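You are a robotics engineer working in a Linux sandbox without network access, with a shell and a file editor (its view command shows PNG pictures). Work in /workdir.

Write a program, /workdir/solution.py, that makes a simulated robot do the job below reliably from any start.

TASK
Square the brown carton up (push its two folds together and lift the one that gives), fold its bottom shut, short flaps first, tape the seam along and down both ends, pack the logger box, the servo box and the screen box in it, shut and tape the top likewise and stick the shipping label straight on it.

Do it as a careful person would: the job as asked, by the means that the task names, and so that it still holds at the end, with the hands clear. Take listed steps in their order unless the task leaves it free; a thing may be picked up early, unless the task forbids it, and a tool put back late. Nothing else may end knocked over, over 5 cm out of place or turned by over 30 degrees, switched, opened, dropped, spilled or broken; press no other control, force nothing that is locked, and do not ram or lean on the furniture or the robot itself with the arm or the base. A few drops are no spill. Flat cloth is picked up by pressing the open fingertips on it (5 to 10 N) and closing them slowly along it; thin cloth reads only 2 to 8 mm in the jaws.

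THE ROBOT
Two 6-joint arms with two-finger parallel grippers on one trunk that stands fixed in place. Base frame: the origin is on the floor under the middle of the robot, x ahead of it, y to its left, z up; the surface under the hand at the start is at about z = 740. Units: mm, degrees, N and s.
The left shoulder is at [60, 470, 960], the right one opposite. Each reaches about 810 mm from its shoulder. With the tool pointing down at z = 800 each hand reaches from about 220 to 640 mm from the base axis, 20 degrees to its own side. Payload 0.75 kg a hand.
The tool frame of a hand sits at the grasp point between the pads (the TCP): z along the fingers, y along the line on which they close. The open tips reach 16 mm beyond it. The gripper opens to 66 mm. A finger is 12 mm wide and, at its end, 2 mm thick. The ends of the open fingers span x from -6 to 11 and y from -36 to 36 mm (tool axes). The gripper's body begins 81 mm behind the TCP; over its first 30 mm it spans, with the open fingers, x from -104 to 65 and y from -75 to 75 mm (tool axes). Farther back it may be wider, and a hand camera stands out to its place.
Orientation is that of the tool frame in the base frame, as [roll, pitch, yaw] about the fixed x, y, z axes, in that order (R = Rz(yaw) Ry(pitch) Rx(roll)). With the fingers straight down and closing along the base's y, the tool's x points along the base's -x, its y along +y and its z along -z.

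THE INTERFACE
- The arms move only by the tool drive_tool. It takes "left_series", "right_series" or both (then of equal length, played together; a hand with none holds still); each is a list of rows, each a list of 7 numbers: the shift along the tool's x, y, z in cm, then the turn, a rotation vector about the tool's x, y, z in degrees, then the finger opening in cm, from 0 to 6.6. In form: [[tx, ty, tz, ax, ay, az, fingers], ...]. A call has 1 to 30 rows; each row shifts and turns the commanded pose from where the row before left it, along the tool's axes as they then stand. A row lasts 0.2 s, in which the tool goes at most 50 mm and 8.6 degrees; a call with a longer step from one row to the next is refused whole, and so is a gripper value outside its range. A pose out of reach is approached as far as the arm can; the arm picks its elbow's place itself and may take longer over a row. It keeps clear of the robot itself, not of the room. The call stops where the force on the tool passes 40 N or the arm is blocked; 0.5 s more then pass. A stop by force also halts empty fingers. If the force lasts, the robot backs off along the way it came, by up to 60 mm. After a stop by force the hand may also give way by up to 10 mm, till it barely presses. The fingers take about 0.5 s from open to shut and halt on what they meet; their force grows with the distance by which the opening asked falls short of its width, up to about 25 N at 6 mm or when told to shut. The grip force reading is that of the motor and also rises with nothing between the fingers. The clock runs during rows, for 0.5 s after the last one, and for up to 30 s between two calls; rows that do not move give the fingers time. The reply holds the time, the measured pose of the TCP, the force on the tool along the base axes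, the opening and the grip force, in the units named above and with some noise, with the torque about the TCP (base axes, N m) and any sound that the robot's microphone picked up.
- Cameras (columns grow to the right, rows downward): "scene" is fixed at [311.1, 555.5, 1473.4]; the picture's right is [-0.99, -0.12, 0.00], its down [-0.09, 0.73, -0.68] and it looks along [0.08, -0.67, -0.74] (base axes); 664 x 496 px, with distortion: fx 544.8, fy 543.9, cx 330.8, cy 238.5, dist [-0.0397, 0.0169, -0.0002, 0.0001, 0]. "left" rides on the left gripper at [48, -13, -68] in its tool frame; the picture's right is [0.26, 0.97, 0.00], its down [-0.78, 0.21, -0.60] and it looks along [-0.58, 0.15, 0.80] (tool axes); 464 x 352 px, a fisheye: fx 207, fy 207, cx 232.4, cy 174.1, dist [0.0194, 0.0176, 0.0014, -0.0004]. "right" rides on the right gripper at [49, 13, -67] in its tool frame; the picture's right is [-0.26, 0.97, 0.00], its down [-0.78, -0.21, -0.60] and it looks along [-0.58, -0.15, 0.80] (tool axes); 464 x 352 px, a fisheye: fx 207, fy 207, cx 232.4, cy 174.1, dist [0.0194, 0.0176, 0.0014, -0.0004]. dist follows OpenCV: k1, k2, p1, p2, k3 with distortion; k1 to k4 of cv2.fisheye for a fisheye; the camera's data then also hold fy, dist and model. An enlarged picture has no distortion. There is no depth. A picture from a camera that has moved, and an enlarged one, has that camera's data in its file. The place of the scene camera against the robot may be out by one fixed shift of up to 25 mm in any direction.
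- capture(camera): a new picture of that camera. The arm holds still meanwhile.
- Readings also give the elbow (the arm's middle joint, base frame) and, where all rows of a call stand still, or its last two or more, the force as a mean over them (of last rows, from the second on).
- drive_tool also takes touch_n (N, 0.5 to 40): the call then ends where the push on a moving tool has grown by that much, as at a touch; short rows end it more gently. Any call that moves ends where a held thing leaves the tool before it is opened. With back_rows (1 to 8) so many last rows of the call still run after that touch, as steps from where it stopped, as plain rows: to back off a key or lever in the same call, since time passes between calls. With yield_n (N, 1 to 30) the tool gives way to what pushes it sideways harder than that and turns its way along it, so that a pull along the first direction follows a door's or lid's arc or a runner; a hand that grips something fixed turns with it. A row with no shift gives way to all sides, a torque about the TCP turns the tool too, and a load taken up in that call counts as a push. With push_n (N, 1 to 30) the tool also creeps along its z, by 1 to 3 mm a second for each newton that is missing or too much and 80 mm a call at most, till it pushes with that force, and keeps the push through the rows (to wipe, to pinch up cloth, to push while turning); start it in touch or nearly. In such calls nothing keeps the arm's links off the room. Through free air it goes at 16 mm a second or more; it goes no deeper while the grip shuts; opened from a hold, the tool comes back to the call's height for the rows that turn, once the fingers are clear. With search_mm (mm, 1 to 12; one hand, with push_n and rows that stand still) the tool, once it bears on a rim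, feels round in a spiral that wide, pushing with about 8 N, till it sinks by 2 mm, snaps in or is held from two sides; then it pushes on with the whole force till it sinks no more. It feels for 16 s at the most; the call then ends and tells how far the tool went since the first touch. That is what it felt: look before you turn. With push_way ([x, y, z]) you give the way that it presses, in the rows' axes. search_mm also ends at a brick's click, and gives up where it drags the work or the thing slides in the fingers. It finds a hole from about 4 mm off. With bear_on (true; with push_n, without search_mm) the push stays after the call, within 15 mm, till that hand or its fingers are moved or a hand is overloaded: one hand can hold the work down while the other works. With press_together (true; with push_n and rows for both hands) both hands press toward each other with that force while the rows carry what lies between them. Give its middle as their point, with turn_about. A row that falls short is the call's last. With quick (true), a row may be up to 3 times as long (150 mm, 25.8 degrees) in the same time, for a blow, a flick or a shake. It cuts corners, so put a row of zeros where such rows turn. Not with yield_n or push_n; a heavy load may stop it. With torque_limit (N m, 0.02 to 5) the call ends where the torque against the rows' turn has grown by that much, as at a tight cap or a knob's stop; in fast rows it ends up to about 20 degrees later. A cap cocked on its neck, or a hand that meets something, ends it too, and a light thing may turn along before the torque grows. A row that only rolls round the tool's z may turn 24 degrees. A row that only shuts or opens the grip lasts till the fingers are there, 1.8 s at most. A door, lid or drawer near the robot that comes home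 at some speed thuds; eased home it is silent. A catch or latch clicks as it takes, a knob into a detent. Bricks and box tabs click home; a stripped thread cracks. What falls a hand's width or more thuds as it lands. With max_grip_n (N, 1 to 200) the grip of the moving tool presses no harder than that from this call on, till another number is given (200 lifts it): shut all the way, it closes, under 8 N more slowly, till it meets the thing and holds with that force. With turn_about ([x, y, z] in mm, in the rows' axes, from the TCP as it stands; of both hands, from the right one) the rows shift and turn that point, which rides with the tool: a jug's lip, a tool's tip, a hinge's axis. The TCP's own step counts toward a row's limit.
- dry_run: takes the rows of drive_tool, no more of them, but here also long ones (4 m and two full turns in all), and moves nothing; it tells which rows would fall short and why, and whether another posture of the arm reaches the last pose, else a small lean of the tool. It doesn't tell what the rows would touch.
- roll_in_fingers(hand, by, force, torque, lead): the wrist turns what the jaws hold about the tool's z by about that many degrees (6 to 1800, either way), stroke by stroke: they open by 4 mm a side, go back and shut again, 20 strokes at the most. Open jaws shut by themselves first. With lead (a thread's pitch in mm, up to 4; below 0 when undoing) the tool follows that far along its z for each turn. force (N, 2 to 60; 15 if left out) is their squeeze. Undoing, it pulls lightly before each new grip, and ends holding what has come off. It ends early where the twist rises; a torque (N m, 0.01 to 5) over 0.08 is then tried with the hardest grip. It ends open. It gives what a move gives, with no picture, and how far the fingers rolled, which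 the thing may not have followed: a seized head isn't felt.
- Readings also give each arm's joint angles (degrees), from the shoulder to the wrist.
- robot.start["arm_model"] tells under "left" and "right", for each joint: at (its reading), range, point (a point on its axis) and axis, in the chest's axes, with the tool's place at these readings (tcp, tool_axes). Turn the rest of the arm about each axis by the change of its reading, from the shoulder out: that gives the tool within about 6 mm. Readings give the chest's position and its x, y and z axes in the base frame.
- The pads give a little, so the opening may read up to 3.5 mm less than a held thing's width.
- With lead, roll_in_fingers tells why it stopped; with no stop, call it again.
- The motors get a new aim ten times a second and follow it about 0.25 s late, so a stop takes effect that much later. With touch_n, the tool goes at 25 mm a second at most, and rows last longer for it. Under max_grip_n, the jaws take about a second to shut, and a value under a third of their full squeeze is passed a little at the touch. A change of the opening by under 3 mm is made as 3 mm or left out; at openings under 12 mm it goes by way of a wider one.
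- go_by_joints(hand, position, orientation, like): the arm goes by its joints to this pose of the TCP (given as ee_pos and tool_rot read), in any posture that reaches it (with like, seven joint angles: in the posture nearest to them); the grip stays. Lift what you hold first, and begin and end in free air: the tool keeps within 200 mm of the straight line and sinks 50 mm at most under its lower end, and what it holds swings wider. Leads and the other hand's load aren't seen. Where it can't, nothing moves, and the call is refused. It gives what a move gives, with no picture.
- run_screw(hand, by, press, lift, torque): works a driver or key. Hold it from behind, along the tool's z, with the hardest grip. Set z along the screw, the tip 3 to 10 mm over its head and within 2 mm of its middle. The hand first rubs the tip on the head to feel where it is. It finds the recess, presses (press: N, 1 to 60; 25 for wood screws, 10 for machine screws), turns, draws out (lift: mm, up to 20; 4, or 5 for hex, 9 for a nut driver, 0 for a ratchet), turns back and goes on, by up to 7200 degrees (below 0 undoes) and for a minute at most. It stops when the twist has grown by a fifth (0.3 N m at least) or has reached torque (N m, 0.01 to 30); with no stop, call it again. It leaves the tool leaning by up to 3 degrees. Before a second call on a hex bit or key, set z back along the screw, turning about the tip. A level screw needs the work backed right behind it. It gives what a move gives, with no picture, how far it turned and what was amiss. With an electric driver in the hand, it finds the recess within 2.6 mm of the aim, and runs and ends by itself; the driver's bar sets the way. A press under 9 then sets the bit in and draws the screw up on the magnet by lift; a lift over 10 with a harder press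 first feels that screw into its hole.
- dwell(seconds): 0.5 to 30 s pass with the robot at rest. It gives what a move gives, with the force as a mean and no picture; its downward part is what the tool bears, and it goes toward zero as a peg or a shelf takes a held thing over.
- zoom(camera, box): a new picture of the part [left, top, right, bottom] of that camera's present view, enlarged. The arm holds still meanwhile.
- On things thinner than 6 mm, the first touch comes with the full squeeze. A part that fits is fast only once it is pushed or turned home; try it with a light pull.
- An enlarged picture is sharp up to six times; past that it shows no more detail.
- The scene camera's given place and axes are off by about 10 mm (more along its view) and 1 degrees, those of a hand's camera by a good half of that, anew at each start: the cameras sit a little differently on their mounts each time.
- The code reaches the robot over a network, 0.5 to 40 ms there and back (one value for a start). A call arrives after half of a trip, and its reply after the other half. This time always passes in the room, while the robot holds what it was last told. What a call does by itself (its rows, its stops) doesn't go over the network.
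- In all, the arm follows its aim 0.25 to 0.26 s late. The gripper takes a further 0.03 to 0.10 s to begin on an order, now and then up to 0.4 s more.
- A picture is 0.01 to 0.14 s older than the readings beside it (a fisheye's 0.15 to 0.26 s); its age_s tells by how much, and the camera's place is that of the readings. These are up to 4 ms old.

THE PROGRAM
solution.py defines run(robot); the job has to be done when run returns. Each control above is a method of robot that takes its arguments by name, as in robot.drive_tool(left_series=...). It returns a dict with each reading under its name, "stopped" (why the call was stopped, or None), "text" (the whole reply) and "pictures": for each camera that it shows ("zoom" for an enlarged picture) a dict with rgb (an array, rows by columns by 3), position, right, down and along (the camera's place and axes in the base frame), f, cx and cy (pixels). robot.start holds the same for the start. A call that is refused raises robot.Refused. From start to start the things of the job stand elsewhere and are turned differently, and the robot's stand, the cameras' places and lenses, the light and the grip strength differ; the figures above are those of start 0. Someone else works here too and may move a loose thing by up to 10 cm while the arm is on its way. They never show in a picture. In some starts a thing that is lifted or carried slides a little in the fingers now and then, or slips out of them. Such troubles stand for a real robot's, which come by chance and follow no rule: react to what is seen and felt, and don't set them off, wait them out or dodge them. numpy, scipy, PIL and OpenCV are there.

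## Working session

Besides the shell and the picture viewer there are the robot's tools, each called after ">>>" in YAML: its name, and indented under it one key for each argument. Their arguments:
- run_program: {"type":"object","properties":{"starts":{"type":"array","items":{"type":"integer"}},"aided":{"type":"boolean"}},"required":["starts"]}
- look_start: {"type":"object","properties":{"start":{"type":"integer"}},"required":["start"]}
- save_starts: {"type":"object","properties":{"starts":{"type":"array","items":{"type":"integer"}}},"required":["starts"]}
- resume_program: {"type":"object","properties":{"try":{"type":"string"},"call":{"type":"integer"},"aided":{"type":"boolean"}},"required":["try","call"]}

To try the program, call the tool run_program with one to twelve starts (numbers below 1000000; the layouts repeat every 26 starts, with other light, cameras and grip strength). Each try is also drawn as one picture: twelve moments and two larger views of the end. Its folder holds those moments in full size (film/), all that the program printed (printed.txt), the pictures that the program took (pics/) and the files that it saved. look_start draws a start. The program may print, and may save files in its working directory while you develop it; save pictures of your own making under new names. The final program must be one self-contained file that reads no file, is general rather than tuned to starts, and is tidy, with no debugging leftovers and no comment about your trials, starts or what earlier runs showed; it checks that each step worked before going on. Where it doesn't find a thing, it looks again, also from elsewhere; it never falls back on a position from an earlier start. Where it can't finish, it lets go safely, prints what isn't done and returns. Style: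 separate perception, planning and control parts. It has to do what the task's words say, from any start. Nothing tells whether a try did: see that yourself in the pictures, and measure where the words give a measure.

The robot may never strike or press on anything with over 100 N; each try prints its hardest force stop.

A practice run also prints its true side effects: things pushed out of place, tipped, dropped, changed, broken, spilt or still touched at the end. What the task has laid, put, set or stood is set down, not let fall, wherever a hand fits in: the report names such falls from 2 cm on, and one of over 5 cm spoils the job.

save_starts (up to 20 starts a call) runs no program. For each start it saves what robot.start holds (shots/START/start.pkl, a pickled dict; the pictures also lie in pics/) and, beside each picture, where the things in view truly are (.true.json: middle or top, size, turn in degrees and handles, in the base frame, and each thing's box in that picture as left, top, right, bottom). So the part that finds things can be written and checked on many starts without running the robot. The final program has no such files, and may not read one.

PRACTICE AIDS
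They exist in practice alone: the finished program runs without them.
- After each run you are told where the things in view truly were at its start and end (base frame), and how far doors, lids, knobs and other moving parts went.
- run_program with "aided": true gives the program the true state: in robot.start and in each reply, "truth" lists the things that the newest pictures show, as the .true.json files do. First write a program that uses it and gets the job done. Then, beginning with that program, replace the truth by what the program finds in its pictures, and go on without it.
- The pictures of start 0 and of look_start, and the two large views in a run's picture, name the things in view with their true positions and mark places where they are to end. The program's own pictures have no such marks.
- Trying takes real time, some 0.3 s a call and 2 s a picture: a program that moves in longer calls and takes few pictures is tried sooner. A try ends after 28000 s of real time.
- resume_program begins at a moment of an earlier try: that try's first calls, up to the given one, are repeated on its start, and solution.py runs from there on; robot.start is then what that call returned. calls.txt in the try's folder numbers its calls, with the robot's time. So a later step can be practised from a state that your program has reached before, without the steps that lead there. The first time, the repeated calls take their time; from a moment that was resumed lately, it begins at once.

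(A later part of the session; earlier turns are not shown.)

>>> run_program:
  starts: [52,55,56,60,63,65,68,73]
  aided: true

```text
start 52: the program ran to its end; ended at 643 s after 483 calls; force stops 0; side effects: none; picture: runs/113_start52/film.png
truly, at the start (base frame, mm): logger box middle [542.0, 143.0, 760.0], turned -27.0 degrees; brown carton inside top [284.0, -41.0, 818.0], turned -94.0 degrees; servo box middle [605.0, -196.0, 757.0], turned 141.0 degrees; screen box middle [520.0, -31.0, 755.0], turned 75.0 degrees; shipping label middle [539.0, -322.0, 815.0], turned -87.0 degrees; label feeder middle [565.0, -320.0, 777.0], turned -87.0 degrees; brown carton left wall middle [327.0, -9.0, 748.0], turned to 2.0 degrees (shut 90.0, open 0.0); red tape gun middle [458.0, -501.0, 769.0], turned 3.0 degrees; brown carton left bottom flap middle [247.0, -3.0, 748.0], turned to 0.0 degrees (shut 90.0, open 0.0); brown carton left top flap middle [406.0, -16.0, 748.0], turned to 0.0 degrees (shut 90.0, open 0.0); brown carton back top flap middle [396.0, -200.0, 751.0], turned to 0.0 degrees (shut 90.0, open 0.0); brown carton front bottom flap middle [240.0, -38.0, 742.0], turned to 0.0 degrees (shut 90.0, open 0.0); brown carton front top flap middle [407.0, -51.0, 742.0], turned to 0.0 degrees (shut 90.0, open 0.0); brown carton back wall middle [312.0, -194.0, 751.0], turned to 178.0 degrees (shut 90.0, open 0.0); brown carton back bottom flap middle [229.0, -187.0, 751.0], turned to 0.0 degrees (shut 90.0, open 0.0); yellow cloth middle [577.0, 342.0, 763.0], its own corners [[670.0, 352.0, 741.0], [631.0, 289.0, 741.0], [522.0, 301.0, 741.0], [547.0, 438.0, 750.0]], 22% lying open
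truly, at the end (base frame, mm): brown carton middle [427.0, 64.0, 861.0], turned 130.0 degrees; logger box middle [428.0, 458.0, 760.0], turned 89.0 degrees; servo box middle [605.0, -196.0, 757.0], turned 141.0 degrees; screen box middle [550.0, -104.0, 755.0], turned 36.0 degrees; shipping label middle [539.0, -322.0, 815.0], turned -87.0 degrees; brown carton back bottom flap middle [331.0, -14.0, 930.0], turned to 51.8 degrees (shut 90.0, open 0.0); brown carton right bottom flap middle [321.0, 72.0, 905.0], turned to 87.3 degrees (shut 90.0, open 0.0); brown carton right wall middle [297.0, 102.0, 861.0], turned to 89.6 degrees (shut 90.0, open 0.0); brown carton back wall middle [308.0, -33.0, 861.0], turned to 90.4 degrees (shut 90.0, open 0.0); brown carton front bottom flap middle [404.0, 45.0, 930.0], turned to 52.1 degrees (shut 90.0, open 0.0); brown carton left bottom flap middle [415.0, -41.0, 905.0], turned to 87.3 degrees (shut 90.0, open 0.0); brown carton right top flap middle [297.0, 102.0, 781.0], turned to -0.2 degrees (shut 90.0, open 0.0); brown carton back top flap middle [313.0, -29.0, 777.0], turned to 9.0 degrees (shut 90.0, open 0.0); brown carton left wall middle [439.0, -71.0, 861.0], turned to 89.6 degrees (shut 90.0, open 0.0); brown carton left top flap middle [439.0, -70.0, 781.0], turned to 1.4 degrees (shut 90.0, open 0.0)
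truly, parts that move: brown carton left wall turns from 90 (shut) to 0 (open) degrees: 2 at the start, 2 to 135 on the way, 89.6 at the end; brown carton left bottom flap turns from 90 (shut) to 0 (open) degrees: 0 at the start, 0 to 94.5 on the way, 87.3 at the end; brown carton left top flap turns from 90 (shut) to 0 (open) degrees: 0 at the start, 0 to 2.8 on the way, 1.4 at the end; brown carton back top flap turns from 90 (shut) to 0 (open) degrees: 0 at the start, 0 to 18.6 on the way, 9 at the end; brown carton front bottom flap turns from 90 (shut) to 0 (open) degrees: 0 at the start, 0 to 90.3 on the way, 52.1 at the end; brown carton front top flap turns from 90 (shut) to 0 (open) degrees: 0 at the start, -2.9 to 5.7 on the way, 0.3 at the end; brown carton back wall turns from 90 (shut) to 0 (open) degrees: 178 at the start, 45 to 178 on the way, 90.4 at the end; brown carton back bottom flap turns from 90 (shut) to 0 (open) degrees: 0 at the start, -2 to 90.3 on the way, 51.8 at the end
FAILED taping the bottom: the carton is not to be found | 483 calls 642s sim 618s real

start 55: the program ran to its end; ended at 1795 s after 1340 calls; force stops 0; side effects: none; picture: runs/113_start55/film.png
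truly, at the start (base frame, mm): brown carton middle [415.0, -155.0, 742.0], turned -90.0 degrees; logger box middle [556.0, 28.0, 760.0], turned -103.0 degrees; brown carton inside top [375.0, -155.0, 818.0], turned -90.0 degrees; servo box middle [569.0, 125.0, 757.0], turned 154.0 degrees; screen box middle [627.0, -256.0, 755.0], turned -9.0 degrees; shipping label middle [630.0, -380.0, 815.0], turned -90.0 degrees; brown carton back bottom flap middle [331.0, -305.0, 751.0], turned to 0.0 degrees (shut 90.0, open 0.0); brown carton back wall middle [415.0, -305.0, 751.0], turned to 178.0 degrees (shut 90.0, open 0.0); brown carton left bottom flap middle [335.0, -120.0, 748.0], turned to 0.0 degrees (shut 90.0, open 0.0); brown carton left wall middle [415.0, -120.0, 748.0], turned to 2.0 degrees (shut 90.0, open 0.0); brown carton back top flap middle [499.0, -305.0, 751.0], turned to 0.0 degrees (shut 90.0, open 0.0); brown carton front bottom flap middle [331.0, -155.0, 742.0], turned to 0.0 degrees (shut 90.0, open 0.0); brown carton left top flap middle [495.0, -120.0, 748.0], turned to 0.0 degrees (shut 90.0, open 0.0); brown carton front top flap middle [499.0, -155.0, 742.0], turned to 0.0 degrees (shut 90.0, open 0.0); red tape gun middle [449.0, -546.0, 769.0], turned 10.0 degrees; label feeder middle [656.0, -380.0, 777.0], turned -90.0 degrees
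truly, at the end (base frame, mm): brown carton middle [402.0, 42.0, 787.0], turned -13.0 degrees; shipping label middle [375.0, -65.0, 835.0], turned -104.0 degrees; red tape gun middle [468.0, -554.0, 769.0], turned 9.0 degrees; brown carton back wall middle [368.0, -108.0, 787.0], turned to 90.7 degrees (shut 90.0, open 0.0); brown carton back top flap middle [377.0, -71.0, 833.0], turned to 89.9 degrees (shut 90.0, open 0.0); yellow cloth middle [624.0, 303.0, 761.0], its own corners [[719.0, 302.0, 741.0], [681.0, 240.0, 741.0], [571.0, 260.0, 741.0], [586.0, 391.0, 744.0]], 21% lying open; brown carton right top flap middle [456.0, -51.0, 829.0], turned to 89.8 degrees (shut 90.0, open 0.0); brown carton left top flap middle [313.0, -16.0, 829.0], turned to 89.8 degrees (shut 90.0, open 0.0); label feeder middle [656.0, -380.0, 777.0], turned -90.0 degrees; brown carton back bottom flap middle [377.0, -71.0, 742.0], turned to 90.0 degrees (shut 90.0, open 0.0); brown carton front top flap middle [393.0, 5.0, 833.0], turned to 90.1 degrees (shut 90.0, open 0.0); brown carton right wall middle [494.0, -59.0, 787.0], turned to 89.3 degrees (shut 90.0, open 0.0); brown carton left wall middle [276.0, -7.0, 787.0], turned to 89.3 degrees (shut 90.0, open 0.0)
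truly, parts that move: brown carton back bottom flap turns from 90 (shut) to 0 (open) degrees: 0 at the start, -1.7 to 90.3 on the way, 90 at the end; brown carton back wall turns from 90 (shut) to 0 (open) degrees: 178 at the start, 45 to 178 on the way, 90.7 at the end; brown carton left bottom flap turns from 90 (shut) to 0 (open) degrees: 0 at the start, 0 to 94.9 on the way, 89.7 at the end; brown carton left wall turns from 90 (shut) to 0 (open) degrees: 2 at the start, 2 to 135 on the way, 89.3 at the end; brown carton back top flap turns from 90 (shut) to 0 (open) degrees: 0 at the start, -2.1 to 90.3 on the way, 89.9 at the end; brown carton front bottom flap turns from 90 (shut) to 0 (open) degrees: 0 at the start, 0 to 90.3 on the way, 90 at the end; brown carton left top flap turns from 90 (shut) to 0 (open) degrees: 0 at the start, 0 to 93 on the way, 89.8 at the end; brown carton front top flap turns from 90 (shut) to 0 (open) degrees: 0 at the start, -3.5 to 90.3 on the way, 90.1 at the end
ok | 1337 calls 1795s sim 1958s real

start 56: the program ran to its end; ended at 576 s after 420 calls; force stops 0; side effects: parcel right is still touched; parcel gun is still touched; parcel left is still touched; parcel front bottom is still touched; picture: runs/113_start56/film.png
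truly, at the start (base frame, mm): brown carton middle [371.0, -70.0, 742.0], turned -66.0 degrees; logger box middle [365.0, 207.0, 760.0], turned 55.0 degrees; brown carton inside top [335.0, -86.0, 818.0], turned -66.0 degrees; servo box middle [574.0, 119.0, 757.0], turned 179.0 degrees; screen box middle [638.0, -90.0, 755.0], turned -134.0 degrees; shipping label middle [626.0, -242.0, 815.0], turned -108.0 degrees; brown carton back wall middle [432.0, -207.0, 751.0], turned to 178.0 degrees (shut 90.0, open 0.0); brown carton back bottom flap middle [355.0, -241.0, 751.0], turned to 0.0 degrees (shut 90.0, open 0.0); brown carton back top flap middle [508.0, -173.0, 751.0], turned to 0.0 degrees (shut 90.0, open 0.0); brown carton front bottom flap middle [295.0, -103.0, 742.0], turned to 0.0 degrees (shut 90.0, open 0.0); brown carton left wall middle [357.0, -38.0, 748.0], turned to 2.0 degrees (shut 90.0, open 0.0); brown carton left top flap middle [430.0, -5.0, 748.0], turned to 0.0 degrees (shut 90.0, open 0.0); brown carton left bottom flap middle [284.0, -70.0, 748.0], turned to 0.0 degrees (shut 90.0, open 0.0); brown carton front top flap middle [448.0, -36.0, 742.0], turned to 0.0 degrees (shut 90.0, open 0.0); label feeder middle [651.0, -249.0, 777.0], turned -108.0 degrees; red tape gun middle [497.0, -474.0, 769.0], turned -11.0 degrees
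truly, at the end (base frame, mm): brown carton middle [297.0, 43.0, 881.0], turned 170.0 degrees; logger box middle [371.0, 434.0, 760.0], turned 83.0 degrees; brown carton inside top [276.0, -32.0, 917.0], turned 170.0 degrees; servo box middle [491.0, 523.0, 757.0], turned -83.0 degrees; screen box middle [498.0, -342.0, 755.0], turned -164.0 degrees; shipping label middle [626.0, -242.0, 815.0], turned -108.0 degrees; brown carton left wall middle [395.0, -52.0, 900.0], turned to 92.5 degrees (shut 90.0, open 0.0); brown carton left bottom flap middle [349.0, -47.0, 934.0], turned to 89.7 degrees (shut 90.0, open 0.0); red tape gun middle [133.0, -36.0, 1033.0], turned -46.0 degrees; brown carton left top flap middle [410.0, -52.0, 822.0], turned to -0.0 degrees (shut 90.0, open 0.0); brown carton back bottom flap middle [274.0, -71.0, 923.0], turned to 89.4 degrees (shut 90.0, open 0.0); brown carton back wall middle [277.0, -109.0, 876.0], turned to 87.5 degrees (shut 90.0, open 0.0); brown carton front bottom flap middle [281.0, 6.0, 925.0], turned to 89.5 degrees (shut 90.0, open 0.0); brown carton right bottom flap middle [208.0, -18.0, 906.0], turned to 89.7 degrees (shut 90.0, open 0.0); brown carton right wall middle [178.0, -13.0, 858.0], turned to 92.5 degrees (shut 90.0, open 0.0); brown carton front top flap middle [313.0, 43.0, 799.0], turned to 1.4 degrees (shut 90.0, open 0.0)
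truly, parts that move: brown carton back wall turns from 90 (shut) to 0 (open) degrees: 178 at the start, 45 to 178 on the way, 87.5 at the end; brown carton back bottom flap turns from 90 (shut) to 0 (open) degrees: 0 at the start, -2 to 90.3 on the way, 89.4 at the end; brown carton back top flap turns from 90 (shut) to 0 (open) degrees: 0 at the start, 0 to 4.5 on the way, 2.5 at the end; brown carton front bottom flap turns from 90 (shut) to 0 (open) degrees: 0 at the start, 0 to 90.3 on the way, 89.5 at the end; brown carton left wall turns from 90 (shut) to 0 (open) degrees: 2 at the start, 2 to 135 on the way, 92.5 at the end; brown carton left top flap turns from 90 (shut) to 0 (open) degrees: 0 at the start, 0 to 0 on the way, -0 at the end; brown carton left bottom flap turns from 90 (shut) to 0 (open) degrees: 0 at the start, 0 to 94.4 on the way, 89.7 at the end; brown carton front top flap turns from 90 (shut) to 0 (open) degrees: 0 at the start, -3.5 to 5.6 on the way, 1.4 at the end
FAILED taping the bottom: the tape gun is not in the hand | 420 calls 576s sim 560s real

start 60: the program ran to its end; ended at 616 s after 438 calls; force stops 0; side effects: parcel right is still touched; parcel gun is still touched; parcel left is still touched; parcel does not stay where it was left; picture: runs/113_start60/film.png
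truly, at the start (base frame, mm): brown carton middle [423.0, -112.0, 742.0], turned -89.0 degrees; logger box middle [317.0, 213.0, 760.0], turned 15.0 degrees; brown carton inside top [384.0, -113.0, 818.0], turned -89.0 degrees; servo box middle [456.0, 180.0, 757.0], turned -87.0 degrees; screen box middle [608.0, 67.0, 755.0], turned -126.0 degrees; shipping label middle [612.0, -223.0, 815.0], turned -118.0 degrees; brown carton back bottom flap middle [342.0, -263.0, 751.0], turned to 0.0 degrees (shut 90.0, open 0.0); brown carton back wall middle [426.0, -262.0, 751.0], turned to 178.0 degrees (shut 90.0, open 0.0); brown carton front bottom flap middle [340.0, -114.0, 742.0], turned to 0.0 degrees (shut 90.0, open 0.0); brown carton left bottom flap middle [343.0, -78.0, 748.0], turned to 0.0 degrees (shut 90.0, open 0.0); brown carton left wall middle [423.0, -77.0, 748.0], turned to 2.0 degrees (shut 90.0, open 0.0); brown carton back top flap middle [510.0, -261.0, 751.0], turned to 0.0 degrees (shut 90.0, open 0.0); brown carton front top flap middle [507.0, -111.0, 742.0], turned to 0.0 degrees (shut 90.0, open 0.0); brown carton left top flap middle [503.0, -76.0, 748.0], turned to 0.0 degrees (shut 90.0, open 0.0); label feeder middle [635.0, -235.0, 777.0], turned -118.0 degrees; red tape gun middle [572.0, -476.0, 769.0], turned 1.0 degrees
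truly, at the end (base frame, mm): brown carton middle [296.0, 27.0, 902.0], turned 165.0 degrees; logger box middle [369.0, 430.0, 760.0], turned 83.0 degrees; brown carton inside top [259.0, -43.0, 938.0], turned 165.0 degrees; servo box middle [489.0, 518.0, 757.0], turned -83.0 degrees; screen box middle [553.0, 252.0, 755.0], turned 161.0 degrees; shipping label middle [612.0, -223.0, 815.0], turned -118.0 degrees; brown carton left wall middle [376.0, -75.0, 951.0], turned to 92.4 degrees (shut 90.0, open 0.0); red tape gun middle [305.0, -71.0, 1100.0], turned -41.0 degrees; brown carton left top flap middle [409.0, -83.0, 878.0], turned to 0.0 degrees (shut 90.0, open 0.0); brown carton left bottom flap middle [325.0, -62.0, 973.0], turned to 89.7 degrees (shut 90.0, open 0.0); brown carton back bottom flap middle [252.0, -81.0, 946.0], turned to 89.5 degrees (shut 90.0, open 0.0); brown carton back wall middle [261.0, -123.0, 905.0], turned to 87.6 degrees (shut 90.0, open 0.0); brown carton front bottom flap middle [267.0, -5.0, 944.0], turned to 89.6 degrees (shut 90.0, open 0.0); brown carton front top flap middle [330.0, 17.0, 826.0], turned to 1.4 degrees (shut 90.0, open 0.0); brown carton right bottom flap middle [197.0, -24.0, 910.0], turned to 89.7 degrees (shut 90.0, open 0.0); brown carton right wall middle [181.0, -21.0, 856.0], turned to 92.4 degrees (shut 90.0, open 0.0)
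truly, parts that move: brown carton back bottom flap turns from 90 (shut) to 0 (open) degrees: 0 at the start, -1.9 to 90.3 on the way, 89.5 at the end; brown carton back wall turns from 90 (shut) to 0 (open) degrees: 178 at the start, 45 to 178 on the way, 87.6 at the end; brown carton front bottom flap turns from 90 (shut) to 0 (open) degrees: 0 at the start, 0 to 90.3 on the way, 89.6 at the end; brown carton left bottom flap turns from 90 (shut) to 0 (open) degrees: 0 at the start, 0 to 94.4 on the way, 89.7 at the end; brown carton left wall turns from 90 (shut) to 0 (open) degrees: 2 at the start, 2 to 135 on the way, 92.4 at the end; brown carton back top flap turns from 90 (shut) to 0 (open) degrees: 0 at the start, -0.2 to 4.9 on the way, 0.4 at the end; brown carton front top flap turns from 90 (shut) to 0 (open) degrees: 0 at the start, -3.8 to 5.7 on the way, 1.4 at the end; brown carton left top flap turns from 90 (shut) to 0 (open) degrees: 0 at the start, 0 to 0 on the way, 0 at the end
FAILED taping the bottom: the tape gun is stopped | 436 calls 616s sim 587s real

start 63: the program ran to its end; ended at 528 s after 415 calls; force stops 5, the hardest at 47 N; side effects: none; picture: runs/113_start63/film.png
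truly, at the start (base frame, mm): brown carton middle [395.0, -150.0, 742.0], turned -51.0 degrees; logger box middle [448.0, 79.0, 760.0], turned -79.0 degrees; brown carton inside top [365.0, -175.0, 818.0], turned -51.0 degrees; servo box middle [322.0, 131.0, 757.0], turned -38.0 degrees; screen box middle [634.0, -120.0, 755.0], turned 149.0 degrees; shipping label middle [669.0, -407.0, 815.0], turned -95.0 degrees; brown carton back bottom flap middle [425.0, -320.0, 751.0], turned to 0.0 degrees (shut 90.0, open 0.0); brown carton left wall middle [373.0, -123.0, 748.0], turned to 2.0 degrees (shut 90.0, open 0.0); brown carton left top flap middle [435.0, -73.0, 748.0], turned to 0.0 degrees (shut 90.0, open 0.0); brown carton left bottom flap middle [311.0, -173.0, 748.0], turned to 0.0 degrees (shut 90.0, open 0.0); brown carton back wall middle [490.0, -267.0, 751.0], turned to 178.0 degrees (shut 90.0, open 0.0); brown carton front top flap middle [461.0, -98.0, 742.0], turned to 0.0 degrees (shut 90.0, open 0.0); brown carton front bottom flap middle [330.0, -203.0, 742.0], turned to 0.0 degrees (shut 90.0, open 0.0); red tape gun middle [442.0, -580.0, 769.0], turned 2.0 degrees; brown carton back top flap middle [555.0, -214.0, 751.0], turned to 0.0 degrees (shut 90.0, open 0.0); label feeder middle [695.0, -409.0, 777.0], turned -95.0 degrees
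truly, at the end (base frame, mm): brown carton middle [409.0, -157.0, 742.0], turned -51.0 degrees; logger box middle [456.0, 432.0, 760.0], turned -95.0 degrees; brown carton inside top [378.0, -181.0, 819.0], turned -51.0 degrees; servo box middle [338.0, 520.0, 757.0], turned 100.0 degrees; screen box middle [634.0, -120.0, 755.0], turned 149.0 degrees; shipping label middle [670.0, -407.0, 815.0], turned -95.0 degrees; brown carton back bottom flap middle [437.0, -326.0, 751.0], turned to 0.0 degrees (shut 90.0, open 0.0); brown carton left top flap middle [450.0, -79.0, 748.0], turned to 0.0 degrees (shut 90.0, open 0.0); brown carton left wall middle [387.0, -129.0, 748.0], turned to 2.0 degrees (shut 90.0, open 0.0); brown carton front top flap middle [475.0, -104.0, 742.0], turned to 0.0 degrees (shut 90.0, open 0.0); brown carton left bottom flap middle [325.0, -179.0, 748.0], turned to 0.4 degrees (shut 90.0, open 0.0); brown carton back wall middle [502.0, -274.0, 751.0], turned to 178.0 degrees (shut 90.0, open 0.0); red tape gun middle [442.0, -580.0, 769.0], turned 2.0 degrees; brown carton front bottom flap middle [343.0, -209.0, 742.0], turned to -0.0 degrees (shut 90.0, open 0.0); brown carton back top flap middle [568.0, -222.0, 751.0], turned to 0.0 degrees (shut 90.0, open 0.0); label feeder middle [696.0, -409.0, 777.0], turned -95.0 degrees
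truly, parts that move: brown carton back bottom flap turns from 90 (shut) to 0 (open) degrees: 0 at the start, 0 to 0 on the way, 0 at the end; brown carton left wall turns from 90 (shut) to 0 (open) degrees: 2 at the start, 2 to 2 on the way, 2 at the end; brown carton left top flap turns from 90 (shut) to 0 (open) degrees: 0 at the start, 0 to 0 on the way, 0 at the end; brown carton left bottom flap turns from 90 (shut) to 0 (open) degrees: 0 at the start, -0.3 to 0.4 on the way, 0.4 at the end; brown carton back wall turns from 90 (shut) to 0 (open) degrees: 178 at the start, 178 to 178 on the way, 178 at the end; brown carton front top flap turns from 90 (shut) to 0 (open) degrees: 0 at the start, 0 to 0 on the way, 0 at the end; brown carton front bottom flap turns from 90 (shut) to 0 (open) degrees: 0 at the start, 0 to 0 on the way, -0 at the end; brown carton back top flap turns from 90 (shut) to 0 (open) degrees: 0 at the start, 0 to 0 on the way, 0 at the end
FAILED making room: the flat carton does not come to the middle | 415 calls 528s sim 409s real

start 65: the program ran to its end; ended at 2091 s after 1611 calls; force stops 0; side effects: none; picture: runs/113_start65/film.png
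truly, at the start (base frame, mm): brown carton middle [400.0, -186.0, 742.0], turned -104.0 degrees; logger box middle [416.0, 98.0, 760.0], turned 150.0 degrees; brown carton inside top [361.0, -176.0, 818.0], turned -104.0 degrees; servo box middle [609.0, 55.0, 757.0], turned -127.0 degrees; screen box middle [640.0, -103.0, 755.0], turned -38.0 degrees; shipping label middle [611.0, -282.0, 815.0], turned -85.0 degrees; brown carton back wall middle [362.0, -331.0, 751.0], turned to 178.0 degrees (shut 90.0, open 0.0); brown carton back bottom flap middle [281.0, -310.0, 751.0], turned to 0.0 degrees (shut 90.0, open 0.0); brown carton left bottom flap middle [331.0, -132.0, 748.0], turned to 0.0 degrees (shut 90.0, open 0.0); brown carton back top flap middle [444.0, -352.0, 751.0], turned to 0.0 degrees (shut 90.0, open 0.0); brown carton left wall middle [409.0, -152.0, 748.0], turned to 2.0 degrees (shut 90.0, open 0.0); brown carton front bottom flap middle [319.0, -165.0, 742.0], turned to 0.0 degrees (shut 90.0, open 0.0); brown carton front top flap middle [481.0, -207.0, 742.0], turned to 0.0 degrees (shut 90.0, open 0.0); brown carton left top flap middle [486.0, -172.0, 748.0], turned to 0.0 degrees (shut 90.0, open 0.0); red tape gun middle [460.0, -550.0, 769.0], turned 35.0 degrees; label feeder middle [637.0, -280.0, 777.0], turned -85.0 degrees
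truly, at the end (base frame, mm): brown carton middle [404.0, 37.0, 787.0], turned -14.0 degrees; shipping label middle [373.0, -69.0, 835.0], turned -104.0 degrees; red tape gun middle [487.0, -559.0, 769.0], turned 35.0 degrees; brown carton back wall middle [362.0, -111.0, 787.0], turned to 88.1 degrees (shut 90.0, open 0.0); brown carton back top flap middle [371.0, -74.0, 833.0], turned to 89.9 degrees (shut 90.0, open 0.0); yellow cloth middle [627.0, 295.0, 763.0], its own corners [[720.0, 302.0, 741.0], [681.0, 240.0, 741.0], [571.0, 254.0, 741.0], [590.0, 389.0, 747.0]], 21% lying open; brown carton left top flap middle [311.0, -21.0, 829.0], turned to 89.8 degrees (shut 90.0, open 0.0); brown carton right top flap middle [455.0, -53.0, 829.0], turned to 89.8 degrees (shut 90.0, open 0.0); label feeder middle [637.0, -280.0, 777.0], turned -85.0 degrees; brown carton front top flap middle [395.0, 0.0, 833.0], turned to 90.1 degrees (shut 90.0, open 0.0); brown carton right wall middle [492.0, -63.0, 787.0], turned to 91.9 degrees (shut 90.0, open 0.0); brown carton left wall middle [274.0, -10.0, 787.0], turned to 91.9 degrees (shut 90.0, open 0.0)
truly, parts that move: brown carton back wall turns from 90 (shut) to 0 (open) degrees: 178 at the start, 45 to 178 on the way, 88.1 at the end; brown carton back bottom flap turns from 90 (shut) to 0 (open) degrees: 0 at the start, -2 to 90.3 on the way, 90 at the end; brown carton left bottom flap turns from 90 (shut) to 0 (open) degrees: 0 at the start, 0 to 94.2 on the way, 89.7 at the end; brown carton back top flap turns from 90 (shut) to 0 (open) degrees: 0 at the start, -2 to 90 on the way, 89.9 at the end; brown carton left wall turns from 90 (shut) to 0 (open) degrees: 2 at the start, 2 to 135 on the way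, 91.9 at the end; brown carton front bottom flap turns from 90 (shut) to 0 (open) degrees: 0 at the start, 0 to 90.3 on the way, 90 at the end; brown carton front top flap turns from 90 (shut) to 0 (open) degrees: 0 at the start, -2 to 90.3 on the way, 90.1 at the end; brown carton left top flap turns from 90 (shut) to 0 (open) degrees: 0 at the start, 0 to 92.1 on the way, 89.8 at the end
ok | 1609 calls 2091s sim 2255s real

start 68: the program ran to its end; ended at 153 s after 129 calls; force stops 0; side effects: none; picture: runs/113_start68/film.png
truly, at the start (base frame, mm): brown carton middle [372.0, -62.0, 742.0], turned -97.0 degrees; logger box middle [290.0, 148.0, 760.0], turned 3.0 degrees; brown carton inside top [333.0, -57.0, 818.0], turned -97.0 degrees; servo box middle [522.0, 178.0, 757.0], turned 8.0 degrees; screen box middle [393.0, 137.0, 755.0], turned -15.0 degrees; shipping label middle [625.0, -237.0, 815.0], turned -110.0 degrees; brown carton back top flap middle [436.0, -221.0, 751.0], turned to 0.0 degrees (shut 90.0, open 0.0); brown carton back wall middle [353.0, -211.0, 751.0], turned to 178.0 degrees (shut 90.0, open 0.0); brown carton back bottom flap middle [270.0, -200.0, 751.0], turned to 0.0 degrees (shut 90.0, open 0.0); brown carton front top flap middle [455.0, -73.0, 742.0], turned to 0.0 degrees (shut 90.0, open 0.0); brown carton left top flap middle [456.0, -37.0, 748.0], turned to 0.0 degrees (shut 90.0, open 0.0); brown carton left wall middle [376.0, -27.0, 748.0], turned to 2.0 degrees (shut 90.0, open 0.0); brown carton front bottom flap middle [289.0, -51.0, 742.0], turned to 0.0 degrees (shut 90.0, open 0.0); brown carton left bottom flap middle [297.0, -17.0, 748.0], turned to 0.0 degrees (shut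 90.0, open 0.0); label feeder middle [650.0, -246.0, 777.0], turned -110.0 degrees; red tape gun middle [545.0, -463.0, 769.0], turned 6.0 degrees
truly, at the end (base frame, mm): brown carton middle [372.0, -62.0, 742.0], turned -97.0 degrees; logger box middle [290.0, 148.0, 760.0], turned 3.0 degrees; brown carton inside top [333.0, -57.0, 818.0], turned -97.0 degrees; servo box middle [522.0, 178.0, 757.0], turned 8.0 degrees; screen box middle [393.0, 137.0, 755.0], turned -15.0 degrees; shipping label middle [625.0, -237.0, 815.0], turned -110.0 degrees; brown carton right wall middle [348.0, -246.0, 744.0], turned to 2.0 degrees (shut 90.0, open 0.0); brown carton right bottom flap middle [269.0, -235.0, 744.0], turned to -0.0 degrees (shut 90.0, open 0.0); brown carton back wall middle [353.0, -211.0, 751.0], turned to 178.0 degrees (shut 90.0, open 0.0); brown carton back bottom flap middle [270.0, -200.0, 751.0], turned to 0.0 degrees (shut 90.0, open 0.0); brown carton back top flap middle [436.0, -221.0, 751.0], turned to 0.0 degrees (shut 90.0, open 0.0); red tape gun middle [545.0, -463.0, 769.0], turned 6.0 degrees; yellow cloth middle [627.0, 392.0, 763.0], its own corners [[720.0, 402.0, 741.0], [681.0, 339.0, 741.0], [572.0, 351.0, 741.0], [597.0, 488.0, 750.0]], 22% lying open; brown carton front bottom flap middle [289.0, -51.0, 742.0], turned to 0.0 degrees (shut 90.0, open 0.0); brown carton front top flap middle [455.0, -73.0, 742.0], turned to 0.0 degrees (shut 90.0, open 0.0); label feeder middle [650.0, -246.0, 777.0], turned -110.0 degrees
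truly, parts that move: brown carton back top flap turns from 90 (shut) to 0 (open) degrees: 0 at the start, 0 to 0 on the way, 0 at the end; brown carton back wall turns from 90 (shut) to 0 (open) degrees: 178 at the start, 178 to 178 on the way, 178 at the end; brown carton back bottom flap turns from 90 (shut) to 0 (open) degrees: 0 at the start, 0 to 0 on the way, 0 at the end; brown carton front top flap turns from 90 (shut) to 0 (open) degrees: 0 at the start, 0 to 0 on the way, 0 at the end; brown carton left top flap turns from 90 (shut) to 0 (open) degrees: 0 at the start, 0 to 0 on the way, 0 at the end; brown carton left wall turns from 90 (shut) to 0 (open) degrees: 2 at the start, 2 to 2 on the way, 2 at the end; brown carton front bottom flap turns from 90 (shut) to 0 (open) degrees: 0 at the start, 0 to 0 on the way, 0 at the end; brown carton left bottom flap turns from 90 (shut) to 0 (open) degrees: 0 at the start, 0 to 0 on the way, 0 at the end
FAILED finding the things: the screen box is not to be found | 129 calls 153s sim 144s real

start 73: the program ran to its end; ended at 512 s after 380 calls; force stops 0; side effects: none; picture: runs/113_start73/film.png
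truly, at the start (base frame, mm): brown carton middle [294.0, 29.0, 742.0], turned -103.0 degrees; logger box middle [526.0, 27.0, 760.0], turned 50.0 degrees; brown carton inside top [256.0, 38.0, 818.0], turned -103.0 degrees; servo box middle [462.0, -126.0, 757.0], turned 115.0 degrees; screen box middle [450.0, 213.0, 755.0], turned -43.0 degrees; shipping label middle [488.0, -264.0, 815.0], turned -96.0 degrees; brown carton back top flap middle [341.0, -136.0, 751.0], turned to 0.0 degrees (shut 90.0, open 0.0); brown carton back wall middle [259.0, -117.0, 751.0], turned to 178.0 degrees (shut 90.0, open 0.0); brown carton front top flap middle [376.0, 10.0, 742.0], turned to 0.0 degrees (shut 90.0, open 0.0); brown carton back bottom flap middle [178.0, -97.0, 751.0], turned to 0.0 degrees (shut 90.0, open 0.0); brown carton left top flap middle [380.0, 45.0, 748.0], turned to 0.0 degrees (shut 90.0, open 0.0); brown carton left wall middle [302.0, 63.0, 748.0], turned to 2.0 degrees (shut 90.0, open 0.0); brown carton front bottom flap middle [213.0, 49.0, 742.0], turned to 0.0 degrees (shut 90.0, open 0.0); label feeder middle [514.0, -267.0, 777.0], turned -96.0 degrees; brown carton left bottom flap middle [225.0, 82.0, 748.0], turned to 0.0 degrees (shut 90.0, open 0.0); red tape gun middle [468.0, -452.0, 769.0], turned -15.0 degrees
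truly, at the end (base frame, mm): brown carton middle [270.0, 133.0, 861.0], turned -57.0 degrees; logger box middle [367.0, 430.0, 760.0], turned 83.0 degrees; screen box middle [546.0, 223.0, 755.0], turned -27.0 degrees; shipping label middle [488.0, -264.0, 815.0], turned -96.0 degrees; brown carton left bottom flap middle [295.0, 234.0, 905.0], turned to 88.0 degrees (shut 90.0, open 0.0); brown carton left wall middle [275.0, 267.0, 861.0], turned to 88.5 degrees (shut 90.0, open 0.0); brown carton back bottom flap middle [401.0, 212.0, 945.0], turned to 1.0 degrees (shut 90.0, open 0.0); brown carton back wall middle [401.0, 213.0, 861.0], turned to 91.5 degrees (shut 90.0, open 0.0); brown carton left top flap middle [275.0, 267.0, 782.0], turned to -0.0 degrees (shut 90.0, open 0.0); brown carton front bottom flap middle [294.0, 148.0, 933.0], turned to 48.0 degrees (shut 90.0, open 0.0); red tape gun middle [468.0, -452.0, 769.0], turned -15.0 degrees; brown carton back top flap middle [402.0, 213.0, 778.0], turned to -0.5 degrees (shut 90.0, open 0.0); brown carton right bottom flap middle [376.0, 111.0, 906.0], turned to 85.5 degrees (shut 90.0, open 0.0); yellow cloth middle [516.0, 404.0, 760.0], its own corners [[620.0, 402.0, 741.0], [581.0, 339.0, 741.0], [463.0, 349.0, 747.0], [500.0, 486.0, 742.0]], 23% lying open; label feeder middle [514.0, -267.0, 777.0], turned -96.0 degrees; brown carton front top flap middle [271.0, 133.0, 778.0], turned to 1.2 degrees (shut 90.0, open 0.0)
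truly, parts that move: brown carton back top flap turns from 90 (shut) to 0 (open) degrees: 0 at the start, -2 to 4 on the way, -0.5 at the end; brown carton back wall turns from 90 (shut) to 0 (open) degrees: 178 at the start, 45 to 178 on the way, 91.5 at the end; brown carton front top flap turns from 90 (shut) to 0 (open) degrees: 0 at the start, -3.1 to 12.2 on the way, 1.2 at the end; brown carton back bottom flap turns from 90 (shut) to 0 (open) degrees: 0 at the start, 0 to 14.6 on the way, 1 at the end; brown carton left top flap turns from 90 (shut) to 0 (open) degrees: 0 at the start, 0 to 0 on the way, -0 at the end; brown carton left wall turns from 90 (shut) to 0 (open) degrees: 2 at the start, 2 to 135 on the way, 88.5 at the end; brown carton front bottom flap turns from 90 (shut) to 0 (open) degrees: 0 at the start, 0 to 90.3 on the way, 48 at the end; brown carton left bottom flap turns from 90 (shut) to 0 (open) degrees: 0 at the start, 0 to 94.9 on the way, 88 at the end
FAILED folding the short bottom flaps: the carton is not to be found | 380 calls 512s sim 441s real
```

```bash
cd /workdir; for s in 55 65 52 56 60; do echo == $s; grep -E "TAPE|tape [#.]|label|FAILED|gripped|^\[[0-9]+ [0-9]+s\] [0-9.]+$" runs/113_start$s/log.txt | cut -c1-130; done
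```

```text
== 55
[66 76s]   see label [628.3 -379.7 -0.1] share 0.79 err [-1.7 0.3 -0.1] z815 t0
[342 501s] gripped | R [412 -571 765] e[1 -0 0 0 0 0] F[-2 -1 0] g22
[342 501s] 13.00
[344 505s] 32.30
[435 611s] tape ###########################.................############.............
[435 611s] TAPE 57 137 0
[494 686s] gripped | R [415 -572 765] e[-0 -0 -0 -0 -0 -0] F[3 -2 0] g22
[494 686s] 13.80
[496 690s] 32.70
[585 794s] tape ########################################################.............
[585 794s] TAPE 57 220 0
[644 869s] gripped | R [419 -574 765] e[0 -0 0 -0 -0 0] F[2 -3 -0] g22
[644 869s] 14.30
[646 873s] 32.70
[739 982s] tape ########################################################..###########
[739 982s] TAPE 57 221 55
[1015 1388s] gripped | R [423 -575 766] e[0 -1 1 0 -0 0] F[-1 1 1] g22
[1015 1388s] 13.90
[1017 1392s] 32.50
[1108 1498s] tape ############################............##################...........
[1108 1498s] TAPE 57 164 2
[1160 1562s] gripped | R [427 -577 765] e[1 -0 0 -0 -0 -0] F[-0 0 0] g22
[1160 1562s] 13.80
[1162 1566s] 32.70
[1255 1674s] tape #####################################################################
[1255 1674s] TAPE 57 227 57
[1255 1674s] ===== taking the label
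[1265 1684s]   see label [628.2 -380.1 -0.1] share 0.95 err [-1.8 -0.1 -0.1] z815 t0
[1274 1700s] ===== sticking the label on
[1285 1721s]   label [2.5 1.4 0.1 16.8 3.0] share 0.97
[1335 1794s]   label [-4.2 -0.6 0.1 -2.1 2.2] share 1.00
[1336 1794s] label [-2.2 47.9 33.3] yaw -0.59 0 [835.0, 835.0]
== 65
[66 75s]   see label [610.4 -281.8 4.6] share 0.81 err [-0.6 0.2 -0.4] z815 t0
[459 640s] gripped | R [434 -589 765] e[-1 0 0 0 0 0] F[-1 1 0] g22
[459 640s] 12.70
[461 644s] 30.70
[552 750s] tape ####.........#############################################...........
[552 750s] TAPE 17 223 2
[608 818s] gripped | R [440 -591 765] e[0 -0 0 -0 0 -0] F[2 -4 0] g22
[608 818s] 13.40
[610 822s] 31.30
[704 931s] tape ####.........########################################################
[704 931s] TAPE 16 223 57
[762 1001s] gripped | R [442 -591 764] e[-1 0 -1 0 0 -0] F[-0 -2 1] g22
[762 1001s] 13.20
[764 1005s] 31.70
[853 1107s] tape #####################################################################
[853 1107s] TAPE 57 227 57
[1129 1507s] gripped | R [448 -593 765] e[0 1 0 0 0 0] F[-2 2 -0] g22
[1129 1507s] 12.70
[1131 1511s] 31.10
[1223 1615s] tape ##########################################################...........
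[1223 1615s] TAPE 57 227 2
[1279 1683s] gripped | R [451 -596 765] e[0 -1 -0 -0 0 -0] F[0 1 1] g22
[1279 1683s] 13.20
[1281 1687s] 31.60
[1372 1789s] tape #############################....#########################...........
[1372 1789s] TAPE 57 208 2
[1430 1859s] gripped | R [458 -598 765] e[1 -0 -0 -0 -0 -0] F[-2 -0 -0] g22
[1430 1859s] 13.50
[1432 1863s] 31.70
[1522 1965s] tape #####################################################################
[1522 1965s] TAPE 57 227 57
[1522 1965s] ===== taking the label
[1532 1975s]   see label [610.3 -282.5 4.5] share 0.95 err [-0.7 -0.5 -0.5] z815 t0
[1543 1993s] ===== sticking the label on
[1556 2018s]   label [2.8 0.6 1.3 14.2 6.7] share 0.98
[1607 2089s]   label [-3.3 -0.7 -0.2 -3.0 2.7] share 1.00
[1608 2089s] label [-2.1 47.8 33.6] yaw -0.27 0 [835.0, 836.0]
== 52
[66 76s]   see label [536.4 -325.2 2.8] share 0.92 err [-2.6 -3.2 -0.2] z815 t0
[340 484s] gripped | R [413 -523 766] e[0 1 1 0 -0 0] F[-1 -2 0] g22
[340 484s] 12.70
[342 488s] 32.20
[438 598s] tape ######........................#############...............###########
[438 598s] TAPE 30 65 55
[483 642s] FAILED taping the bottom: the carton is not to be found
== 56
[66 75s]   see label [615.9 -248.5 -18.3] share 0.86 err [-10.1 -6.5 -0.3] z815 t0
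[362 513s] gripped | R [442 -487 765] e[1 0 -0 -0 0 0] F[2 -1 -0] g22
[362 513s] 13.20
[364 517s] 26.70
[420 576s] FAILED taping the bottom: the tape gun is not in the hand
== 60
[66 76s]   see label [612.2 -223.9 -27.7] share 0.80 err [0.2 -0.9 0.3] z815 t0
[380 552s] gripped | R [530 -497 765] e[-1 -1 -0 -0 0 -0] F[2 -1 0] g23
[380 552s] 12.40
[382 556s] 32.50
[436 616s] FAILED taping the bottom: the tape gun is stopped
```

```bash
cd /workdir; tmp/L 56 "left only" 60 175
```

```text
[347] left only | L [293 -94 948] e[2 1 -1 0 0 1] F[-4 4 21] g66 | R [410 -162 1053] e[0 -1 -1 0 0 -0] F[-1 0 -2] g37
[347]    true u168.7/0.00 th88.3 bot 90 90 89 90
[350]   see carton [352.4 -56 -102.6 88.2 90.3 90 90 90.1] share 0.95 u168.7/-0.00 th88.3 bot 90 90 89 90
[350] gun grasp 43 0
[355]   see tape gun [485.6 -478.8 348.7] share 0.81 err [-11.4 -4.8 -0.3] z769 t0
[362] gripped | R [442 -487 765] e[1 0 -0 -0 0 0] F[2 -1 -0] g22
[362] 13.20
[364] 26.70
[367]   gun [1.7 0.7 -7.4 -3 1.1 -0.1] share 0.85 gap 21.90
[370]    gun d[0 0 -0 -0 -0 0] pv53 roller[438 359 35] ph10 axis[10 56] u168.6/-0.00 th88.3 bot 90 90 90 90
[372] roll [138 -52 84] [0 0 0] e [0.5 0.6 -6.1] [-0.5 -0.6 -0.3] F [-2.5 2.4 -5.9] M [0.3 -2.2 1.3] gap 21.90
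[374]   gun [-0 -1 0.8 -0.1 0 0.3] share 0.77 gap 21.90
[377]    gun d[-0 -0 0 0 -0 0] pv53 roller[2 138 -58] ph85 axis[-1 1] u168.6/-0.00 th88.3 bot 90 90 90 90
[378] roll [132 -52 84] [0 0 0] e [-0.6 -0 -6.7] [-0.5 -0.5 -0.2] F [-8.7 8.9 -2.2] M [-2.7 0.5 0.9] gap 21.90
[381] roll [125 -52 84] [0 0 0] e [-0.1 -1.5 -2.4] [-0.3 -0.2 0.1] F [1.7 -3.2 -8.3] M [2.2 -1.3 0.3] gap 21.90
[382] roll [125 -52 84] [-0 -6.5 -0] e [-3.9 -8.2 -2.3] [-1.5 -0.2 -0.3] F [1.5 3.9 -4.9] M [1.6 2.4 -4.1] gap 21.90
[382] missing 1.88
[383] roll [125 -52 84] [-0 -8.4 -0] e [-6.6 -10.8 -1.9] [-1.7 -0 -0.5] F [-3.5 6.9 -5.1] M [5.7 -1.3 -4.5] gap 22.10
[383] missing 1.57
[384] roll [125 -52 84] [-0 -9.9 -0] e [-7.9 -13.2 -1.9] [-1.9 -0 -0.4] F [0.4 4.1 -6.4] M [9.8 -1.7 -6.5] gap 22.10
[384] missing -0.22
[385] >> heard: rip
[385] roll [125 -3 84] [-0 -9.9 -0] e [-9.1 -14.6 -3.6] [-2.2 0.3 -0.2] F [14.9 -5.8 -11.4] M [7 -3.9 -5.1] gap 22.30
[388]    gun d[0 1 -1 3 -1 -2] pv54 roller[-11 113 -7] ph83 axis[-0 -1] u168.6/-0.00 th88.3 bot 90 90 90 90
[389] roll [128 18 79] [0 0 0] e [-0.5 2.1 -2.2] [-0.1 -0.2 -0.1] F [-8.4 7.7 -1.8] M [-1.4 -1.1 1.2] gap 21.90
[391]   gun [0.8 0.1 0.8 0.6 0.1 0.1] share 0.80 gap 21.90
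[394]    gun d[-0 -0 0 0 0 0] pv53 roller[0 131 15] ph79 axis[-1 0] u168.6/-0.00 th88.3 bot 90 90 90 90
[395] roll [108 18 79] [0 0 0] e [-1.6 -0.4 -0.9] [-0.1 -0.1 -0] F [-1.2 0.4 -5.8] M [1.9 -2.1 0.8] gap 21.90
[399] >> heard: rip
[399] roll [108 13.3 79] [-0 -0 -16] e [6.1 4.6 -8.5] [0.2 -1.7 0] F [-7.1 7.7 3.3] M [-0.5 1 -0.5] gap 21.90
[400] roll [45 13.3 79] [-0 -0 -16] e [17.8 34 -16.9] [4.4 -4 1.2] F [-15.1 19.8 0] M [8.7 -0.2 -7.9] gap 23.20
[403]    gun d[0 1 -0 4 -0 -3] pv53 roller[31 110 0] ph69 axis[1 4] u168.5/-0.01 th88.3 bot 90 90 90 90
[406] >> heard: snap
[406] left off | L [292 -95 975] e[-0 -1 1 -0 0 -0] F[5 -7 -1] g66 | R [399 -59 1085] e[2 -3 -19 -2 1 0] F[11 12 -3] g22
[408] roll [-104 13.3 79] [-0 -0 -16] e [12.2 46.8 7.1] [9.6 -2.1 2.6] F [-9.6 16.9 7.9] M [17.2 -8.3 -13.7] gap 30.10
[417]    gun d[-5 -2 -4 0 2 -6] pv51 roller[25 -36 29] ph67 axis[6 6] u163.3/-0.46 th92.4 bot 90 90 90 90
[418] roll [-134 5 32] [0 0 0] e [1.6 -3.8 7.8] [0.8 0.6 0.6] F [-4.5 -4.3 -2.2] M [1.2 3.6 0.8] gap 22.30
[420]   gun [-2.3 -1.4 -3.6 3.1 -4.5 4] share 0.27 gap 22.30
[420] FAILED taping the bottom: the tape gun is not in the hand
```

```bash
cd /workdir; grep -E "gun d|true" runs/113_start56/log.txt | tail -8 | cut -c1-150; echo; grep -E "gun d" runs/113_start55/log.txt | head -14 | cut -c1-150; tmp/L 55 "gripped" 44 165 | grep -v "gun d" | grep -E "roll|heard"
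```

```text
[340 482s]    true c[357.0 -54.6 861.2] fw[374 18 861] u168.7/-0.00 vz-1.00 th88.3 bot 90 90 90 90 top 2 - 2 0
[347 493s]    true c[356.8 -55.2 861.2] fw[374 18 861] u168.7/0.00 vz-1.00 th88.3 bot 90 90 89 90 top 2 - 2 0
[370 522s]    gun d[0 0 -0 -0 -0 0] pv53 roller[438 359 35] ph10 axis[10 56] c[356.7 -55.4 861.1] fw[374 18 861] u168.6/-0.00 vz-1.00 th88.3 bot 90 90
[377 529s]    gun d[-0 -0 0 0 -0 0] pv53 roller[2 138 -58] ph85 axis[-1 1] c[356.6 -55.3 861.1] fw[374 18 861] u168.6/-0.00 vz-1.00 th88.3 bot 90 90 9
[388 539s]    gun d[0 1 -1 3 -1 -2] pv54 roller[-11 113 -7] ph83 axis[-0 -1] c[356.6 -55.3 861.1] fw[374 18 861] u168.6/-0.00 vz-1.00 th88.3 bot 90 90
[394 543s]    gun d[-0 -0 0 0 0 0] pv53 roller[0 131 15] ph79 axis[-1 0] c[356.6 -55.3 861.1] fw[374 18 861] u168.6/-0.00 vz-1.00 th88.3 bot 90 90 90 
[403 552s]    gun d[0 1 -0 4 -0 -3] pv53 roller[31 110 0] ph69 axis[1 4] c[355.3 -56.5 861.9] fw[372 17 862] u168.5/-0.01 vz-1.00 th88.3 bot 90 90 90 
[417 570s]    gun d[-5 -2 -4 0 2 -6] pv51 roller[25 -36 29] ph67 axis[6 6] c[277.4 -39.1 901.0] fw[298 33 897] u163.3/-0.46 vz-0.89 th92.4 bot 90 90 9

[350 510s]    gun d[0 0 -0 -0 -0 -0] pv54 roller[465 334 26] ph12 axis[10 56] c[352.9 -50.4 861.1] fw[368 23 861] u168.9/-0.00 vz-1.00 th89.3 bot 90 9
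[358 519s]    gun d[-0 0 1 0 0 0] pv53 roller[1 139 -57] ph84 axis[-1 1] c[353.1 -50.3 861.2] fw[368 23 861] u168.8/0.00 vz-1.00 th89.3 bot 90 90 89 9
[370 531s]    gun d[1 1 1 5 -0 -3] pv54 roller[-6 127 -8] ph80 axis[-1 0] c[353.0 -50.4 861.3] fw[368 23 861] u168.8/0.00 vz-1.00 th89.3 bot 90 90 89 
[376 535s]    gun d[0 0 -0 0 -0 -0] pv54 roller[-0 132 15] ph78 axis[-0 0] c[353.0 -50.4 861.3] fw[368 23 861] u168.8/0.00 vz-1.00 th89.3 bot 90 90 89
[384 543s]    gun d[0 0 -0 -0 -0 -0] pv54 roller[5 49 13] ph78 axis[-0 0] c[353.0 -50.4 861.2] fw[368 23 861] u168.8/0.00 vz-1.00 th89.3 bot 90 90 90 
[395 557s]    gun d[-0 0 0 -1 1 -0] pv53 roller[6 -101 13] ph79 axis[0 1] c[352.9 -51.1 861.2] fw[368 22 861] u168.8/0.00 vz-1.00 th89.3 bot 90 90 90 
[401 565s]    gun d[-0 0 0 -0 0 -0] pv49 roller[14 -141 2] ph34 axis[-2 4] c[352.9 -51.0 861.2] fw[368 22 861] u168.7/0.00 vz-1.00 th89.3 bot 90 90 90
[412 575s]    gun d[-1 -2 7 -4 7 8] pv43 roller[15 -128 -68] ph38 axis[-7 2] c[353.0 -50.9 861.2] fw[368 22 861] u168.7/0.00 vz-1.00 th89.3 bot 90 90 
[502 694s]    gun d[0 0 -0 0 -0 0] pv53 roller[462 346 26] ph12 axis[10 56] c[352.5 -50.3 861.1] fw[368 23 861] u168.9/-0.00 vz-1.00 th89.3 bot 90 90 
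[510 704s]    gun d[-0 -0 0 0 0 0] pv53 roller[1 138 -57] ph84 axis[-1 0] c[352.5 -50.1 861.2] fw[368 23 861] u168.9/-0.00 vz-1.00 th89.3 bot 90 90 90
[520 714s]    gun d[0 1 0 2 -0 -2] pv53 roller[-1 126 -7] ph82 axis[-0 1] c[352.5 -50.1 861.3] fw[368 23 861] u168.9/-0.00 vz-1.00 th89.3 bot 90 90 90
[526 718s]    gun d[-0 -0 0 0 -0 0] pv53 roller[1 128 14] ph79 axis[-0 0] c[352.5 -50.1 861.2] fw[368 23 861] u168.9/-0.00 vz-1.00 th89.3 bot 90 90 90
[535 727s]    gun d[-0 0 -0 -0 0 0] pv53 roller[5 50 13] ph78 axis[0 1] c[352.5 -50.1 861.2] fw[368 23 861] u168.9/-0.00 vz-1.00 th89.3 bot 90 90 90 9
[546 741s]    gun d[-0 -1 5 -2 2 -0] pv51 roller[5 -99 9] ph79 axis[1 2] c[352.5 -50.0 861.2] fw[368 23 861] u168.8/0.00 vz-1.00 th89.3 bot 90 90 90 9
[353] roll [138 -52 84] [0 0 0] e [0.2 0.2 -3.7] [-0.3 -0.5 -0.1] F [-0.5 0.2 -4.7] M [-0.7 -1.3 0.8] gap 21.60
[359] roll [132 -52 84] [0 0 0] e [-0.2 -0.2 -3.9] [-0.2 -0.2 -0] F [-11 11.5 1.3] M [-2.6 2.7 0.1] gap 21.60
[363] roll [125 -52 84] [0 0 0] e [0.5 1.1 1.2] [0.2 -0.2 -0.1] F [-1.3 -1.6 -6.6] M [2.4 -0.8 0.2] gap 21.60
[364] roll [125 -52 84] [-0 -6.5 -0] e [-0.4 -0.9 1.4] [-0.8 0.1 -0.7] F [-1.6 5.7 -4.4] M [8.9 -0.1 -5.2] gap 21.90
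[365] roll [125 -52 84] [-0 -7.5 -0] e [-1.4 -2.6 1.7] [-1.1 0.1 -0.8] F [3.1 2 -7] M [7.4 -2 -4.2] gap 21.90
[366] roll [125 -52 84] [-0 -9.4 -0] e [-4.2 -7 1.4] [-1.3 0 -0.6] F [-8.4 14.4 0.6] M [4.6 4 -7.2] gap 22.10
[367] >> heard: rip
[367] roll [125 -3 84] [-0 -9.4 -0] e [-6.2 -8.8 -3.8] [-1.7 -0 -0.5] F [16.6 -9.5 -12.9] M [8.1 -2.6 -5.7] gap 22.40
[371] roll [128 18 79] [0 0 0] e [-0.7 1.6 -1] [-0.1 -0.2 -0.1] F [1.1 -1.4 -7.6] M [0.9 -1.8 0.4] gap 21.60
[377] roll [108 18 79] [0 0 0] e [-1.8 2.5 0.4] [0.1 0 -0.1] F [-9.7 7.5 1.3] M [-0 0.4 0.5] gap 21.60
[380] >> heard: rip
[380] roll [108 13.3 79] [-0 -0 -16] e [1.2 -2.3 -0.4] [0.1 0 0.3] F [-13.3 11.2 12.2] M [-1.6 0.5 -0.2] gap 21.60
[381] >> heard: rip
[381] roll [45 13.3 79] [-0 -0 -16] e [3.8 2.4 -0.3] [0.6 -0.3 -0.3] F [-12.2 9.7 10.4] M [-1.8 1.2 -0.2] gap 21.60
[389] >> heard: rip, rip, rip
[389] roll [-104 13.3 79] [-0 -0 -16] e [3.5 2.6 -0.2] [0.5 -0.3 -0.2] F [-9.5 3.7 9.7] M [-1.1 2.1 0.2] gap 21.60
[396] roll [-134 5 32] [0 0 0] e [2.3 -1.4 0.8] [0.2 0.1 -0.1] F [4.1 2.5 -6.3] M [-4.7 -0.3 2.6] gap 21.60
[402] roll [-132 -5 32] [0 0 0] e [1.9 -1.2 0.8] [0.2 0.1 0] F [-3.7 -0.7 -5.1] M [-4.5 -1.6 2.4] gap 21.60
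[404] roll [-125 -5 32] [0 0 0] e [-0.5 -2.5 0.4] [-0.2 0.2 0.1] F [-6 -3.6 -5.1] M [-3.6 1.3 2.4] gap 21.60
[405] >> heard: rip
[405] roll [-125 -5 32] [0 6.5 0] e [-0.1 0.5 0.9] [0.3 -0.1 -0.2] F [-2.7 -5.8 -5] M [-9.6 -1.5 7.3] gap 21.90
[406] roll [-125 -5 32] [0 9 0] e [-0.3 2.7 1.1] [0.7 -0.5 -0.2] F [-5.8 -9.9 -4.1] M [-6.5 1.4 7.7] gap 22.10
[407] roll [-125 -5 32] [0 11.3 0] e [-0.9 7.8 1.2] [1.1 -0.8 -0.5] F [-2.2 -7.5 -6.2] M [-9.2 -0.6 8.5] gap 23.00
```

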